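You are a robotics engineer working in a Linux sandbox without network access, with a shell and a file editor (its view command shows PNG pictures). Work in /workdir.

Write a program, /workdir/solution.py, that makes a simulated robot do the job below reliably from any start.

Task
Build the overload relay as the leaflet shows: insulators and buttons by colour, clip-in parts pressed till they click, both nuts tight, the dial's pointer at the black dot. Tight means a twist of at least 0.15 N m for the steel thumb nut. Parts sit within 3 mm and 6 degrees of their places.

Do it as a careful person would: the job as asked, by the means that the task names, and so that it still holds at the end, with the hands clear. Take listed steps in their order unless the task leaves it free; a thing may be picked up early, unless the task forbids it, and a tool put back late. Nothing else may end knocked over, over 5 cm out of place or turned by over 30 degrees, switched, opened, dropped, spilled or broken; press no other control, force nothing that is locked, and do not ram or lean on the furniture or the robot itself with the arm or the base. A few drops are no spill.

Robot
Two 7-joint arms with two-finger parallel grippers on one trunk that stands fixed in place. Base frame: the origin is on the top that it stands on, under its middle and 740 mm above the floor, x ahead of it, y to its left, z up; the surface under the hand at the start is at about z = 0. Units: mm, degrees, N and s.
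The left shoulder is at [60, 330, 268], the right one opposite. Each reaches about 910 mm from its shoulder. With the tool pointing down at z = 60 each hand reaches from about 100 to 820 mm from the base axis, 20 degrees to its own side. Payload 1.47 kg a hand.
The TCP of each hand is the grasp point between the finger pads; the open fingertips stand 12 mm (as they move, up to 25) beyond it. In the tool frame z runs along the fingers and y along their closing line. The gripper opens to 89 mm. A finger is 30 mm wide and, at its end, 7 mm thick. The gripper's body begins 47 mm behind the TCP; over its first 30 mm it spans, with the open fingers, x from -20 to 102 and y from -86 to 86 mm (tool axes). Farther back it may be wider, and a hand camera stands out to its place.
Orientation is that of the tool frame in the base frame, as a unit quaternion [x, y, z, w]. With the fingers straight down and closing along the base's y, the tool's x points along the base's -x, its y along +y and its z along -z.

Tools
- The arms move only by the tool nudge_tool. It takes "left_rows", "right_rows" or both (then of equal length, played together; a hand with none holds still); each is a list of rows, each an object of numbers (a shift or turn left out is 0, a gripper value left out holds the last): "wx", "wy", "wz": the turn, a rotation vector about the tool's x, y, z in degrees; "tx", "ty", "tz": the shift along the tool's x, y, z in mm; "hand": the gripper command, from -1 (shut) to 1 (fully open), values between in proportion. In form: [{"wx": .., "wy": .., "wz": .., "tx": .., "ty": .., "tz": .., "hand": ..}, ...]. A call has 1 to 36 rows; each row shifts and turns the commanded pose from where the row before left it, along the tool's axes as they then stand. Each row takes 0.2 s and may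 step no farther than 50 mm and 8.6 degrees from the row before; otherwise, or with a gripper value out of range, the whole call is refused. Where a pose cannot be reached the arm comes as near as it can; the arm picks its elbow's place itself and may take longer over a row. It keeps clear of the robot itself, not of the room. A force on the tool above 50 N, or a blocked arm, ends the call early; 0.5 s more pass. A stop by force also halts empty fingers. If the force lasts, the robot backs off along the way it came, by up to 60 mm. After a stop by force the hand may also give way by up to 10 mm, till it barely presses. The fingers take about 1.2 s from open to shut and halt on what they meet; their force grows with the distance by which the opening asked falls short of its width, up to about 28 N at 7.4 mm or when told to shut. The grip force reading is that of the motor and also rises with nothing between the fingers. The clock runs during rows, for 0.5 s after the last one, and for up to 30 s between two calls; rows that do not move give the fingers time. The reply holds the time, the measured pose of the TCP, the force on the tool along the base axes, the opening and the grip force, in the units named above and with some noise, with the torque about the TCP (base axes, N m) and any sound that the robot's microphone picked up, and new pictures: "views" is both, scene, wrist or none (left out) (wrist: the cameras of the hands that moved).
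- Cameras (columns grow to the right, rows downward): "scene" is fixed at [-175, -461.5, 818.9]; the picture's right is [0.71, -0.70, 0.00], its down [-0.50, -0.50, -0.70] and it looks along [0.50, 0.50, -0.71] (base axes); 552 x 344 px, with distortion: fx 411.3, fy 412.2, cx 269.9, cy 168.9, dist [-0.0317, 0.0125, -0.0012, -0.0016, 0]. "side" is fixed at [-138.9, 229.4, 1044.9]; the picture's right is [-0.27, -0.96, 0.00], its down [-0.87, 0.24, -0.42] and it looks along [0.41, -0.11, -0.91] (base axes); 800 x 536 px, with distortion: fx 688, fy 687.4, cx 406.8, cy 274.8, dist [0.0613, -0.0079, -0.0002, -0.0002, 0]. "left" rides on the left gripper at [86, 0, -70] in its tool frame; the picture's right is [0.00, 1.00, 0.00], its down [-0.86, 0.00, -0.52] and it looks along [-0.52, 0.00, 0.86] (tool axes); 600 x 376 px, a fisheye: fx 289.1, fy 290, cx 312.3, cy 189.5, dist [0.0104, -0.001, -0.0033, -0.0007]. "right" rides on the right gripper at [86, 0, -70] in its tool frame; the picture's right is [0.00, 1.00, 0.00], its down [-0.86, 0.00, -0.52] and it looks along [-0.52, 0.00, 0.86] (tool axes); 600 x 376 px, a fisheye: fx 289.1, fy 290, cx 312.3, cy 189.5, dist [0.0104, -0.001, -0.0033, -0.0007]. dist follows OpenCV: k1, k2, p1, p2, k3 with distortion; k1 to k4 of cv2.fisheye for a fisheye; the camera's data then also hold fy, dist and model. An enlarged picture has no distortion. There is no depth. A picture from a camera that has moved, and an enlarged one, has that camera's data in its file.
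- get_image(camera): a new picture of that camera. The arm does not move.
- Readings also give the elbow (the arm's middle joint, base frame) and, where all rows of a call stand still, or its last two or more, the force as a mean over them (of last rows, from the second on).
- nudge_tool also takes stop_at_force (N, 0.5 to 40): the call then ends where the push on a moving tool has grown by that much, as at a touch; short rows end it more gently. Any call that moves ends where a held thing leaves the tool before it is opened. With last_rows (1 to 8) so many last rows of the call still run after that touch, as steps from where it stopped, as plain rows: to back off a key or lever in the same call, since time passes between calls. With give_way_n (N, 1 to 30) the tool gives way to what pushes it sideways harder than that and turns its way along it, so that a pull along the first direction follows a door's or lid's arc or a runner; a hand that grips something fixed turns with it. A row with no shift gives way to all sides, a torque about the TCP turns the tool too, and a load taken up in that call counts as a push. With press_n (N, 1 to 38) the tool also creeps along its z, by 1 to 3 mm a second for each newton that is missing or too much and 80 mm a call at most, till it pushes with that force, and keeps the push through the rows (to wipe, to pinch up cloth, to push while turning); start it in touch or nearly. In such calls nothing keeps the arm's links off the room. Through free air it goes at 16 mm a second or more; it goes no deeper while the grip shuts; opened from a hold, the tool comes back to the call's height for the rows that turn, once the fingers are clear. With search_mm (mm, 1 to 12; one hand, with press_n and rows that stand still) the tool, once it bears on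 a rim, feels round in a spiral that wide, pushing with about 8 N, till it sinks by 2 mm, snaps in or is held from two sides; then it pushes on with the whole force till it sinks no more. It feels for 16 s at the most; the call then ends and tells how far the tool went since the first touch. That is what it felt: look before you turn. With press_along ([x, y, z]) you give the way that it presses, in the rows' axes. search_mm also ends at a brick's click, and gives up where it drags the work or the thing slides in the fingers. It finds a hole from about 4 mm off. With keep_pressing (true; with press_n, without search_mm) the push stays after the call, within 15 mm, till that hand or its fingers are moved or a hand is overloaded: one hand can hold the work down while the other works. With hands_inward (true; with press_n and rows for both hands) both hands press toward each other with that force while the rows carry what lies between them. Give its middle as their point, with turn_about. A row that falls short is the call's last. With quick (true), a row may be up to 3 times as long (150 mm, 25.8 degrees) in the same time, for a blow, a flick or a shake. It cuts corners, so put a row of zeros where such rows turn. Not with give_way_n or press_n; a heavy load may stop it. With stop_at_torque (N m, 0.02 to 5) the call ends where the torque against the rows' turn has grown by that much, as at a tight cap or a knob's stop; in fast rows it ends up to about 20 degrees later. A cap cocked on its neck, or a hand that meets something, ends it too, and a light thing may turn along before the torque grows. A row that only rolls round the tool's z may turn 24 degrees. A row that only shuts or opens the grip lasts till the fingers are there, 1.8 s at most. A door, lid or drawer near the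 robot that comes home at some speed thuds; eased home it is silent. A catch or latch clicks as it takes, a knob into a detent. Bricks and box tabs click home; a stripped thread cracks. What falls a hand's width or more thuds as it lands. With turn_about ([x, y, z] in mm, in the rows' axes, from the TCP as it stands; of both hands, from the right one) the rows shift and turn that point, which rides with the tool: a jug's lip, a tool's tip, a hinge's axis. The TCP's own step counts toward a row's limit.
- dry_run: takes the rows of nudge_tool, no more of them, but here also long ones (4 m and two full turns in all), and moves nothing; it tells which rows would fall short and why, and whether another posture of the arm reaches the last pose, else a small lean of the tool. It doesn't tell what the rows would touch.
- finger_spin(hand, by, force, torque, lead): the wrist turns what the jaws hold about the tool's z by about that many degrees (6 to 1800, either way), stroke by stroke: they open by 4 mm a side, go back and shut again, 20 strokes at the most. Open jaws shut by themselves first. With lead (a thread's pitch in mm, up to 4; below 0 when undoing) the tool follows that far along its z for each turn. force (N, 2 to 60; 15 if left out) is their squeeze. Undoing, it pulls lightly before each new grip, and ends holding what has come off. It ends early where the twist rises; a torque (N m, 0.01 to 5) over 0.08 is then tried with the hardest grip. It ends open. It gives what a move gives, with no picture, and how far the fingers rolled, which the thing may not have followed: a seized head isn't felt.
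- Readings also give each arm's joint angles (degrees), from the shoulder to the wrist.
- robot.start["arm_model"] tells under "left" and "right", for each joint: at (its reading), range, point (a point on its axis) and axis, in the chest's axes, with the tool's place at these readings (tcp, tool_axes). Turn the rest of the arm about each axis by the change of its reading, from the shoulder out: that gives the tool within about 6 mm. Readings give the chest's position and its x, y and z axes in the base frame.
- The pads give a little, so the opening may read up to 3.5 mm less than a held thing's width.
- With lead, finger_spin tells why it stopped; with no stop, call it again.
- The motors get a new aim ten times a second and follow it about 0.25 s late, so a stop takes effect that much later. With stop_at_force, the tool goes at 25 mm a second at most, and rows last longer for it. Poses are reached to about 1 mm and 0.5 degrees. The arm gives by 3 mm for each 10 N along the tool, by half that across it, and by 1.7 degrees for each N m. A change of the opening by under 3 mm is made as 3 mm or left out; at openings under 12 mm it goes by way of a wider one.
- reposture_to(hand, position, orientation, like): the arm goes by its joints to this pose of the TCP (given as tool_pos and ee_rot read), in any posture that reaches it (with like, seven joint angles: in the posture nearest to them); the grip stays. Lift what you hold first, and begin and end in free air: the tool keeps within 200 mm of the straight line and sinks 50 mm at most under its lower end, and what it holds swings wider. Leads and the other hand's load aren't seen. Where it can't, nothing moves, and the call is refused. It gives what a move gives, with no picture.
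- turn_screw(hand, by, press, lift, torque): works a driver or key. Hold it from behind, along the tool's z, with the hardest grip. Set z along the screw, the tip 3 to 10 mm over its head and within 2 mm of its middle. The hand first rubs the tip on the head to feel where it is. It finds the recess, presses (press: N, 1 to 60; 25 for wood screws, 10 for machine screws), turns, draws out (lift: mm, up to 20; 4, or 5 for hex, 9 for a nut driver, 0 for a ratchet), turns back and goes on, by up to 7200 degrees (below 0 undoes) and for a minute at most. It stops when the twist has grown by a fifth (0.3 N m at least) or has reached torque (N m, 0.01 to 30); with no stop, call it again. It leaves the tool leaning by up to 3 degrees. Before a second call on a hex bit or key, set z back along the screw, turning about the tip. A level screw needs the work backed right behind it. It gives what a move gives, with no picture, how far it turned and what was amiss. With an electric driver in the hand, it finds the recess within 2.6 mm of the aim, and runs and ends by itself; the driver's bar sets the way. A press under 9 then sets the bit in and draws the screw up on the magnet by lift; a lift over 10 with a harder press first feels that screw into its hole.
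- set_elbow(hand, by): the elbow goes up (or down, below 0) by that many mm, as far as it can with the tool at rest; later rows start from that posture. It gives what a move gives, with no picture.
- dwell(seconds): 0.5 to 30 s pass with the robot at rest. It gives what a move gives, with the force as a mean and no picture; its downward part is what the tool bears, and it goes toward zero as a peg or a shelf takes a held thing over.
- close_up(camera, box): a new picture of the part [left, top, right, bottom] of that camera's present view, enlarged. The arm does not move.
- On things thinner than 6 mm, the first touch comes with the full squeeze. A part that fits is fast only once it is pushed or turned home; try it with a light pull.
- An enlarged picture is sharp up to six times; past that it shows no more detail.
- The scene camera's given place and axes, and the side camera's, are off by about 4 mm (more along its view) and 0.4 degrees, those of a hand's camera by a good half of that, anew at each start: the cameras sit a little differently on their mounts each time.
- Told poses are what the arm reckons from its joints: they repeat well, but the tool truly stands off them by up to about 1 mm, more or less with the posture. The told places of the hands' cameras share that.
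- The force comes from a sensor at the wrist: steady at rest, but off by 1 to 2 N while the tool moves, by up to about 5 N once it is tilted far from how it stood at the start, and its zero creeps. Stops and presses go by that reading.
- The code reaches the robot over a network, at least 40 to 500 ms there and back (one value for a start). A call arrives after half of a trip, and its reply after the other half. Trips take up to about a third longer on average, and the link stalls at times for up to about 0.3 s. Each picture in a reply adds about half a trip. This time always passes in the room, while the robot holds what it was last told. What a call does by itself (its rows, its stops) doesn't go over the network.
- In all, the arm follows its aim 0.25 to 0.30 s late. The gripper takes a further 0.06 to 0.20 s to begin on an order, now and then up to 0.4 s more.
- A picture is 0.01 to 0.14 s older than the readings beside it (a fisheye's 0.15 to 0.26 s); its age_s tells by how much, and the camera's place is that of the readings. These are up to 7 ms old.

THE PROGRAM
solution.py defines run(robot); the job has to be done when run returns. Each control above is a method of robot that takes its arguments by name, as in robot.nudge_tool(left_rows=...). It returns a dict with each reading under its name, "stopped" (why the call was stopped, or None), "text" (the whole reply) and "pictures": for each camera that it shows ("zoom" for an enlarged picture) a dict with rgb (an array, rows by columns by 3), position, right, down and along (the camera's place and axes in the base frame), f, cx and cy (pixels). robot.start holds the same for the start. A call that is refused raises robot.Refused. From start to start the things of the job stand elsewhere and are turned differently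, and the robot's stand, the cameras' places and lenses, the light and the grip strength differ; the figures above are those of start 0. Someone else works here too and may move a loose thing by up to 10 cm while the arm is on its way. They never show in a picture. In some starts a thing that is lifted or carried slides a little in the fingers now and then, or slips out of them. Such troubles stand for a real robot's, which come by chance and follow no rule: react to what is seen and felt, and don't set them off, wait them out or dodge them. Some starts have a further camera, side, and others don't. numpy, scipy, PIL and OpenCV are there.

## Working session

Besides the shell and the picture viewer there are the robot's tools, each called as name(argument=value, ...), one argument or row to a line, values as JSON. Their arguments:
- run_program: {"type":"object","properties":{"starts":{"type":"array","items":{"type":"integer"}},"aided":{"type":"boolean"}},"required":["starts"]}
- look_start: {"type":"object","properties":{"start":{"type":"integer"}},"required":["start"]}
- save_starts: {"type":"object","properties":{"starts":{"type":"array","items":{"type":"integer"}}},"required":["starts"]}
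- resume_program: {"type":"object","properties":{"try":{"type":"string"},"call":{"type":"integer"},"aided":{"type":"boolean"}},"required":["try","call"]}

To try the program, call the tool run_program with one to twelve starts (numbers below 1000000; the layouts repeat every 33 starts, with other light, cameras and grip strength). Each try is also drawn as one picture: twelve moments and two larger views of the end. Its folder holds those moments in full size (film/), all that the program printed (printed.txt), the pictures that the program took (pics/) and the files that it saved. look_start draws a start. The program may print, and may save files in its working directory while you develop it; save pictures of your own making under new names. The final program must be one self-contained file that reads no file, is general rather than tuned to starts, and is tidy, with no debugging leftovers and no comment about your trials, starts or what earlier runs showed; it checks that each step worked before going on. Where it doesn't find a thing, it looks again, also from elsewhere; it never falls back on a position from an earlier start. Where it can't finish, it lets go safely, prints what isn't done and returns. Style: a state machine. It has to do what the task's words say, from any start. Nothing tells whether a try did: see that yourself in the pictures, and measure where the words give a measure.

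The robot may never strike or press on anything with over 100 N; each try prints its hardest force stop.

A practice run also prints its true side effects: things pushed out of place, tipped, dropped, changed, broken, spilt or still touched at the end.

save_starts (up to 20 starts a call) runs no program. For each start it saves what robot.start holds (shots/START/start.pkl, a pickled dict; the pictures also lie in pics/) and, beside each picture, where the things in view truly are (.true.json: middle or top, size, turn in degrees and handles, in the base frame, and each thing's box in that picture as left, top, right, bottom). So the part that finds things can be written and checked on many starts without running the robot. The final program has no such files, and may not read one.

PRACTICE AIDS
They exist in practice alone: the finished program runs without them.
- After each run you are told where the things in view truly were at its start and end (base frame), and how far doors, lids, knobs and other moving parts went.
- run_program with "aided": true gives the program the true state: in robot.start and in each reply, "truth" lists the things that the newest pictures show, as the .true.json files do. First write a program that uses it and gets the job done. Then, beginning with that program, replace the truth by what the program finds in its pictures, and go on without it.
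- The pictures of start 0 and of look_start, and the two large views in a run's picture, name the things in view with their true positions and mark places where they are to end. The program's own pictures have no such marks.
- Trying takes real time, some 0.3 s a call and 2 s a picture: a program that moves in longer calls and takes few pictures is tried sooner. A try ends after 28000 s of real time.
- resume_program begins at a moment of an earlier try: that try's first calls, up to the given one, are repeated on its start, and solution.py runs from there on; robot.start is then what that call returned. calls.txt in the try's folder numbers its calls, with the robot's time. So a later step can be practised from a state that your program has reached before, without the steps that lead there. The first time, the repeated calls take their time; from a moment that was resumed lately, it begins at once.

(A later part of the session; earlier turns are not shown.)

View /tmp/a.png

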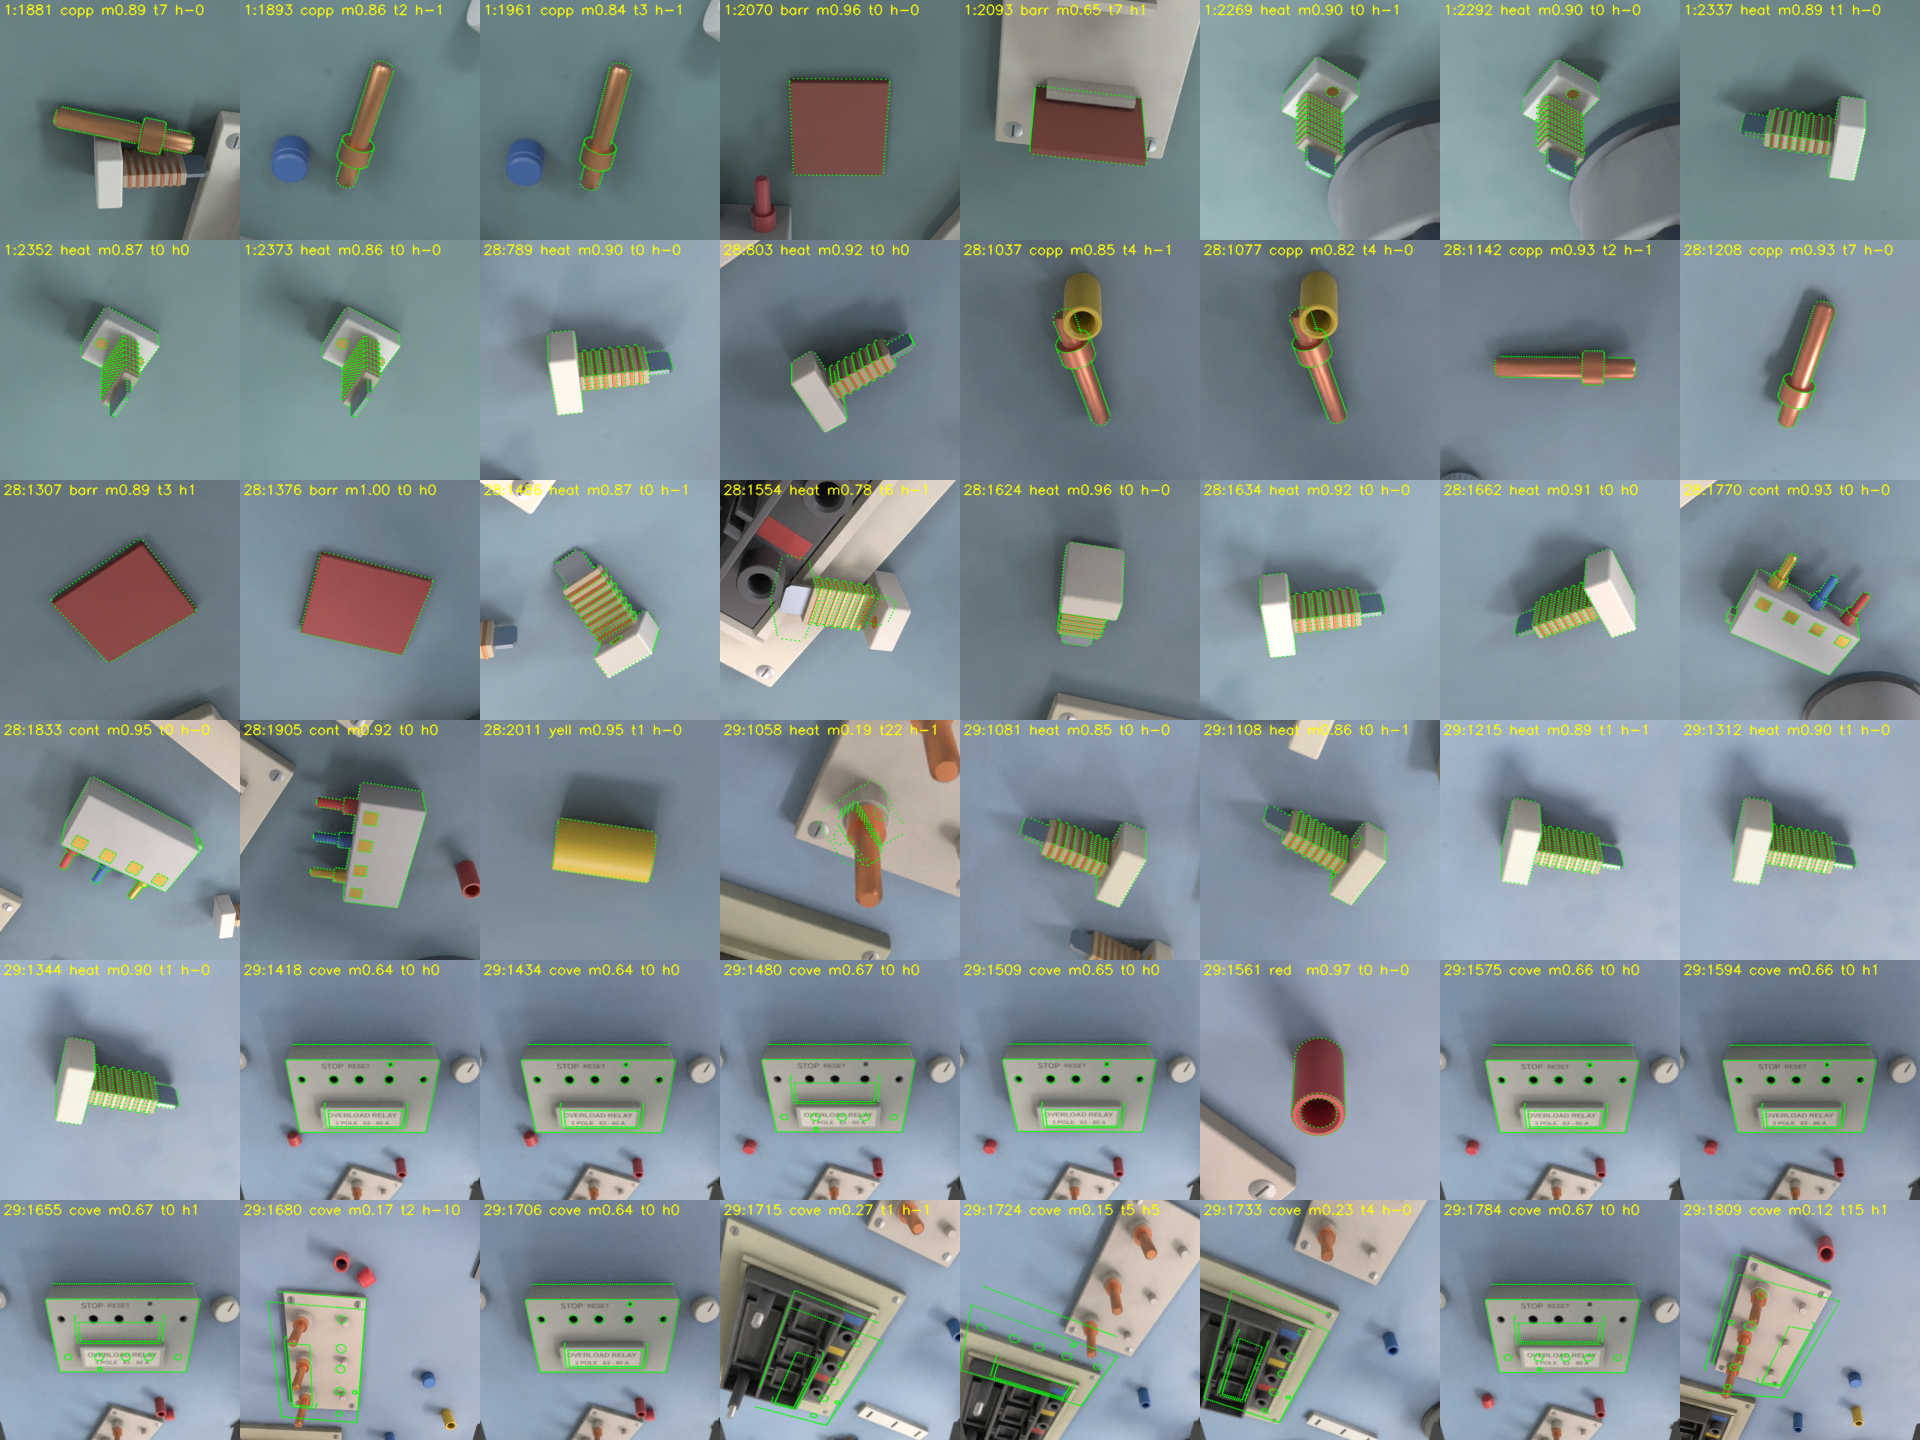

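```bash
cd /workdir && wc -l src/*.py && cat mk.sh
```

```text
    88 src/s1_geom.py
   146 src/s2_shape.py
   104 src/s3_models.py
   158 src/s3_parts.py
   126 src/s4_vision.py
   147 src/s5_find.py
    84 src/s6_arm.py
   267 src/s7_plan.py
   242 src/s8_rig.py
   265 src/s9_sight.py
   170 src/sa_scout.py
   214 src/sb_carry.py
   236 src/sc_fit.py
   165 src/sd_main.py
  2412 total
#!/bin/sh
# dev build: sh mk.sh [extra files]
cat src/s*.py "$@" dev/harness.py > solution.py && python -m py_compile solution.py
```

```bash
cd /workdir && cat src/sa_scout.py src/sd_main.py
```

```text
# ---------------------------------------------------------------------------------------
# Looking round
# ---------------------------------------------------------------------------------------

HIGH = 385.0
LEAFLET_ROOM = Shape([box(800, 330, 0, 280, at=(0, 275), edges="")])


class Scout:
    """lost: the kinds of which a part may have fallen; dismissed: what was taken for such a part, wrongly."""

    def __init__(self, rig):
        self.rig, self.world = rig, rig.world
        self.sways = itertools.cycle([(0, 0), (-90, 0), (0, 70), (0, -140), (90, 70)])
        self.lost, self.dismissed = set(), []

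    def rise(self):
        """Lifts both hands, each time to another place."""
        sway, rows = next(self.sways), {}
        for hand in HANDS:
            tool = self.rig.tool(hand)
            way = np.array([*sway, max(HIGH - tool[2, 3], 0)])
            rows[f"{hand}_rows"] = [row_of(shift(*way @ tool[:3, :3] / 6))] * 6
        self.rig.call("nudge_tool", **rows)

    def find_bench(self):
        """Finds the fixture in the wide pictures of both hands."""
        guess = shift(300, 0, -5) @ turn(z=-90)
        sightings = []
        for hand in HANDS:
            view = self.rig.snap(hand)
            _, pose = spot_fixture(view, guess, 480, 5.0, np.arange(-66, 67, 6))
            sightings.append(spot_fixture(view, pose, 300, 3.0, np.arange(-8, 9)))
        score, pose = max(sightings, key=lambda sighting: sighting[0])
        print("bench", [s[0] for s in sightings], pose[:3, 3].round(1), heading(pose[:, 0]).round(1))  #D
        if score < 0.65:
            raise Trouble("the fixture is not in sight")
        self.set_bench(pose)

    def set_bench(self, bench):
        self.world.bench = bench
        self.world.stands = [(FIXTURE, bench), (PIN_STAND, bench @ PIN_STAND_AT), (BARRIER_STAND, bench @ BARRIER_STAND_AT)]

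    def look_at(self, hands, target, distance, slants, sight=24.0, away=None, points=None):
        """Brings a camera to look at a point, as near the first slant as it can; tells which."""
        poses = looking_poses(target, distance, slants, sight)
        costs = np.repeat(np.abs(np.array(slants) - slants[0]) / 15, len(poses) // len(slants))
        if away is not None:
            costs = costs + 4 * (1 - unit(np.cross(poses[:, :3, 1], Z)) @ away)
        planners = {hand: self.rig.planner(hand) for hand in hands}
        return self.rig.look_from(planners, poses, costs, [target + 80 * Z] if points is None else points, self.rig.travel)

    def find_leaflet(self):
        bench = self.world.bench
        self.world.leaflet = [(LEAFLET_ROOM, bench)]
        self.rig.make_room(bench[:3, 3])
        target = apply(bench, (0, 215, 90))
        hand = self.look_at(HANDS, target, 480, (25, 15, 35), 12.0, bench[:3, 1])
        foot, score = find_leaflet([self.rig.snap(hand)], bench)
        print("leaflet", hand, score, (inverse(bench) @ foot)[:2, 3], heading((inverse(bench) @ foot)[:, 0]))  #D
        if score < 0.3:
            raise Trouble("the leaflet is not in sight")
        self.world.leaflet = [(LEAFLET, foot @ face) for face in LEAFLET_FACES]
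        self.rig.make_room(bench[:3, 3])
        return hand

    def calibrate(self, hand):
        bench = self.world.bench
        target = apply(bench, (0, 0, 20))
        views, poses = [], []
        for slant, bearing in ((28, 0), (5, 90), (45, 90), (28, 180)):
            self.look_at([hand], target, 250, (slant, slant + 8, slant - 8), 22.0, (bench @ turn(z=bearing))[:3, 0])
            view = self.rig.snap(hand, target, 250)
            pose, share = locate_fixture(view, bench)
            print("  calib view", share, (inverse(bench) @ pose)[:3, 3].round(1), self.rig.posture(hand).round())  #D
            if share > 0.5:
                views.append(view)
                poses.append(pose)
        if len(views) < 3:
            raise Trouble("the fixture is not plain to see")
        self.rig.whites[hand] = white_of(views, poses)
        self.rig.mounts[hand], bench = calibrate(views, poses)
        print("calib", hand, self.rig.mounts[hand].round(2), bench[:3, 3].round(2), turn_of(bench).round(2))  #D
        self.set_bench(bench)

    def expect_stocked_parts(self):
        bench = self.world.bench
        self.world.things = ([Thing(KINDS["barrier"], bench @ BARRIER_STAND_AT @ shift(u, 0, 8)) for u in (-22, 22)]
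                             + [Thing(KINDS["copper pin"], bench @ PIN_STAND_AT @ shift(u, 20, 8)) for u in (-44, 0, 44)])

    def survey(self, is_done):
        """Looks the table over, where most is still unseen first, and then again from aside."""
        grid = np.mgrid[TABLE_LOW[0] + 15:TABLE_HIGH[0]:25, TABLE_LOW[1] + 15:TABLE_HIGH[1] - 30:25, 16:17].reshape(3, -1).T
        points = apply(self.world.bench, grid)
        likely = 1 / (1 + (grid[:, 0] / 480) ** 8 + (grid[:, 1] / 290) ** 8)
        likely[behind_bodies(apply(self.world.bench, 1e4 * Z), points, self.world.leaflet)] = 0
        tiles = np.linalg.norm(grid[::3, None] - grid, axis=2) < 190
        for slants, least in (((0, 12, 24, 36), 6), ((30, 42, 18), 3)):
            unseen = likely.copy()
            while not is_done() and (tiles @ unseen).max() > least:
                best = np.argmax(tiles @ unseen)
                tile, target = tiles[best], points[::3][best]
                try:
                    hand = self.look_at(HANDS, target, 420, slants, 20.0, points=points[tile & (unseen > 0)])
                    view = self.scan(hand, target, 410)
                    hidden = view.hidden(points, self.world.bodies())
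                    unseen[view.inside(view.project(points), 15) & ~hidden] = 0
                except OutOfReach:
                    pass
                unseen[tile] *= 0.4

    def recover_lost(self, place, is_done):
        """Looks for what is missing: round a place, from above and from aside, and then everywhere."""
        self.lost, self.dismissed = self.world.missing(), []
        target = np.array([*place[:2], self.world.bench[2, 3] + 15])
        points = target + [(x, y, 0) for x in range(-90, 91, 45) for y in range(-90, 91, 45)]
        for slants in ((0, 12, 24, 36), (36, 24, 48)):
            with contextlib.suppress(OutOfReach):
                self.rig.make_room(target)
                self.scan(self.look_at(HANDS, target, 360, slants, 20.0, points=points), target, 380)
            if not self.world.missing():
                return
        self.survey(is_done)

    def is_in_doubt(self, view, thing):
        world = self.world
        return (view.inside(view.project(thing.centre)) and share_in_view(view, world, thing) > 0.8
                and (thing.merit < GOOD_MERIT or world.shortfall(thing.kind) < 0 or recognise(view, world, thing).merit < FAIR_MERIT))

    def scan(self, hand, target, width):
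        """Brings the world up to date with what a hand's camera shows round a point."""
        view, world = self.rig.snap(hand, target, width), self.world
        doubted, suspects = [thing for thing in world.loose() if self.is_in_doubt(view, thing)], []
        world.things = [thing for thing in world.things if thing not in doubted]
        for patch in Search(view, world).patches():
            closer = Search(self.rig.snap(hand, patch.spot, max(1.3 * patch.extent + 30, 130)), world)
            for detail in closer.patches():
                thing = closer.explain(detail, self.lost)
                if thing:
                    print("found", thing.name, thing.centre.round(1), thing.pose[2, :3].round(2), round(thing.merit, 2))  #D
                    world.things.append(thing)
                    suspects.append(thing)
                else:
                    suspects += [Thing(kind, shift(*detail.spot - kind.shape.centre), 0) for kind in closer.kinds_like(detail)]
        for thing in doubted:
            print("doubted", thing.name, thing.centre.round(), round(thing.merit, 2), thing.kind in world.missing(), world.is_vacant(thing.centre))  #D
            if thing.merit > GOOD_MERIT and world.shortfall(thing.kind) > 0 and world.is_vacant(thing.centre):
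                world.things.append(thing)
        for suspect in sorted(suspects, key=lambda thing: -thing.merit):
            is_new = all(other.kind is not suspect.kind or apart(other.pose, suspect.pose)[0] > 15 for other in self.dismissed)
            if suspect.kind in self.lost and (suspect in world.things or is_new and world.shortfall(suspect.kind) > 0):
                self.study(suspect)
        return view

    def study(self, suspect):
        """Looks from three sides at what may be a fallen part."""
        rig, world, place, reach = self.rig, self.world, suspect.centre, suspect.shape.reach
        points = place + reach * np.array([X, -X, Y, -Y])
        hands, views = HANDS, []
        rig.make_room(place)
        for bearing in (0, 120, 240):
            with contextlib.suppress(OutOfReach):
                hands = [self.look_at(hands, place, 200 + reach, (35, 25, 45), away=turn(z=bearing)[:3, 0], points=points)]
                views.append(rig.snap(*hands, place, 3 * reach + 30))
        world.things = [thing for thing in world.things if thing is not suspect]
        studied = Study(views, world, suspect.kind, place).result() if len(views) > 1 else suspect
        best = studied if studied.merit > FAIR_MERIT and world.is_vacant(studied.centre) else suspect
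        (world.things if best.merit > FAIR_MERIT else self.dismissed).append(best)


# ---------------------------------------------------------------------------------------
# The state machine
# ---------------------------------------------------------------------------------------

MOST_SETBACKS, MOST_TRIES_IN_HAND = 16, 3


class State(enum.Enum):
    LOOK_ROUND, CHOOSE, SEARCH, PICK, REGRIP, SET_DOWN, AIM, INSERT, FASTEN, CHECK, RECOVER, FINISH, DONE = range(13)


class Builder:
    """Each state is a method that does its step and gives the next state; any trouble leads to RECOVER."""

    def __init__(self, robot):
        self.rig = Rig(robot)
        self.world, self.scout, self.carrier = self.rig.world, Scout(self.rig), Carrier(self.rig)
        self.jobs = list(JOBS)
        self.thing = self.plan = self.fitter = self.last_place = None
        self.is_oriented, self.setbacks, self.tries_in_hand = False, 0, 0

    def run(self, state=State.LOOK_ROUND):
        while state is not State.DONE:
            if self.setbacks > MOST_SETBACKS:
                state = State.FINISH
            try:
                state = getattr(self, state.name.lower())()
            except Trouble as trouble:
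                print(f"{state.name}: {trouble}")
                print("   text:", self.rig.reading["stopped"], self.rig.reading.get("heard"))  #D
                self.setbacks += 1
                state = State.RECOVER

    def candidates(self):
        return sorted(self.world.loose(self.jobs[0].kind), key=lambda thing: -thing.merit)

    def look_round(self):
        self.scout.rise()
        self.scout.find_bench()
        hand = self.scout.find_leaflet()
        self.scout.calibrate(hand)
        self.scout.calibrate(other_hand(hand))
        self.scout.expect_stocked_parts()
        self.is_oriented, self.last_place = True, self.world.bench[:3, 3]
        self.scout.survey(lambda: not self.world.missing())
        return State.CHOOSE

    def choose(self):
        """Chooses a part for the next job or, if no hand can take one, a part that lies in the way."""
        if not self.jobs:
            return State.FINISH
        checkpoint(self.rig, len(JOBS) - len(self.jobs))  #D
        if not self.candidates():
            return State.SEARCH
        self.thing = self.candidates()[0]
        self.last_place = self.thing.centre
        for thing in self.candidates() + self.world.neighbours(self.thing):
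            with contextlib.suppress(OutOfReach):
                self.thing, self.plan, self.last_place = thing, self.carrier.plan_pick(thing), thing.centre
                return State.PICK
        self.setbacks += 3
        raise Trouble(f"no hand can take the {self.thing.name}")

    def search(self):
        self.scout.recover_lost(self.last_place, self.candidates)
        if not self.candidates():
            self.setbacks += 5
            raise Trouble(f"no {self.jobs[0].kind.name} is to be seen")
        return State.CHOOSE

    def pick(self):
        self.tries_in_hand = 0
        self.carrier.pick(self.thing, *self.plan)
        return State.REGRIP

    def regrip(self):
        """Changes the hold on the part, by way of the other hand or the table, till it serves to fit it."""
        self.fitter = None
        if self.thing.kind is self.jobs[0].kind and self.tries_in_hand < MOST_TRIES_IN_HAND:
            with contextlib.suppress(OutOfReach):
                if self.carrier.hold.use is Use.PASS:
                    self.carrier.pass_over()
                if self.carrier.hold.use is Use.FIT:
                    self.fitter = Fitter(self.rig, self.carrier, self.jobs[0])
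                    return State.AIM
        return State.SET_DOWN

    def set_down(self):
        self.carrier.set_down()
        self.setbacks, self.last_place = self.setbacks + 1, self.world.things[-1].centre
        return State.SEARCH

    def aim(self):
        self.fitter.bring()
        return State.INSERT

    def insert(self):
        self.fitter.insert()
        return State.FASTEN

    def fasten(self):
        self.fitter.fasten()
        return State.CHECK

    def check(self):
        """A part that is home ends its job; one that stands in its guides is fastened again; any other is fetched anew."""
        fitter, job = self.fitter, self.jobs[0]
        offset = fitter.inspect()
        if offset is not None:
            distance, angle = apart(offset, np.eye(4))
            if fitter.is_fastened and distance < 2.5 and angle < 5:
                self.world.things.append(Thing(job.kind, self.world.bench @ fitter.place, is_fitted=True))
                self.jobs.pop(0)
                self.fitter, self.setbacks = None, 0
                return State.CHOOSE
            if np.hypot(*offset[:2, 3]) < 2.5 and angle < 5:
                self.setbacks += 3
                fitter.retake(offset)
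                return State.FASTEN
            self.world.things.append(Thing(job.kind, fitter.seat @ offset))
        self.fitter, self.last_place = None, fitter.seat[:3, 3]
        raise Trouble(f"the {job.kind.name} does not sit in its place")

    def recover(self):
        """Finds out whether the part is still held, and gets the hands into free air."""
        carrier, fitter = self.carrier, self.fitter
        self.rig.pause(1.5)
        if not self.is_oriented:
            return State.LOOK_ROUND
        self.leave_engaged_part()
        if carrier.hand and not carrier.is_holding():
            self.last_place = carrier.held[:3, 3]
            carrier.let_go(0)
        for hand in sorted(HANDS, key=lambda hand: hand == carrier.hand):
            self.rig.withdraw(hand)
        if carrier.is_holding():
            self.tries_in_hand += 1
            return State.REGRIP
        if fitter and fitter.is_over_seat():
            fitter.come_back()
            return State.CHECK
        self.fitter = None
        if self.thing in self.world.things:
            self.world.things.remove(self.thing)
        return State.SEARCH

    def leave_engaged_part(self):
        if self.fitter and self.fitter.is_engaged and self.carrier.hand:
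            self.fitter.release()

    def finish(self):
        """Puts down what is held, clears the hands and tells what is not done."""
        with contextlib.suppress(Trouble):
            self.leave_engaged_part()
            if self.carrier.is_holding():
                self.carrier.set_down()
        for hand in HANDS:
            with contextlib.suppress(Trouble):
                self.rig.travel(hand, self.rig.rests[hand])
        print("Not done: " + ", ".join(job.kind.name for job in self.jobs) if self.jobs else "The relay is built.")
        return State.DONE


def run(robot):
    Builder(robot).run()
```

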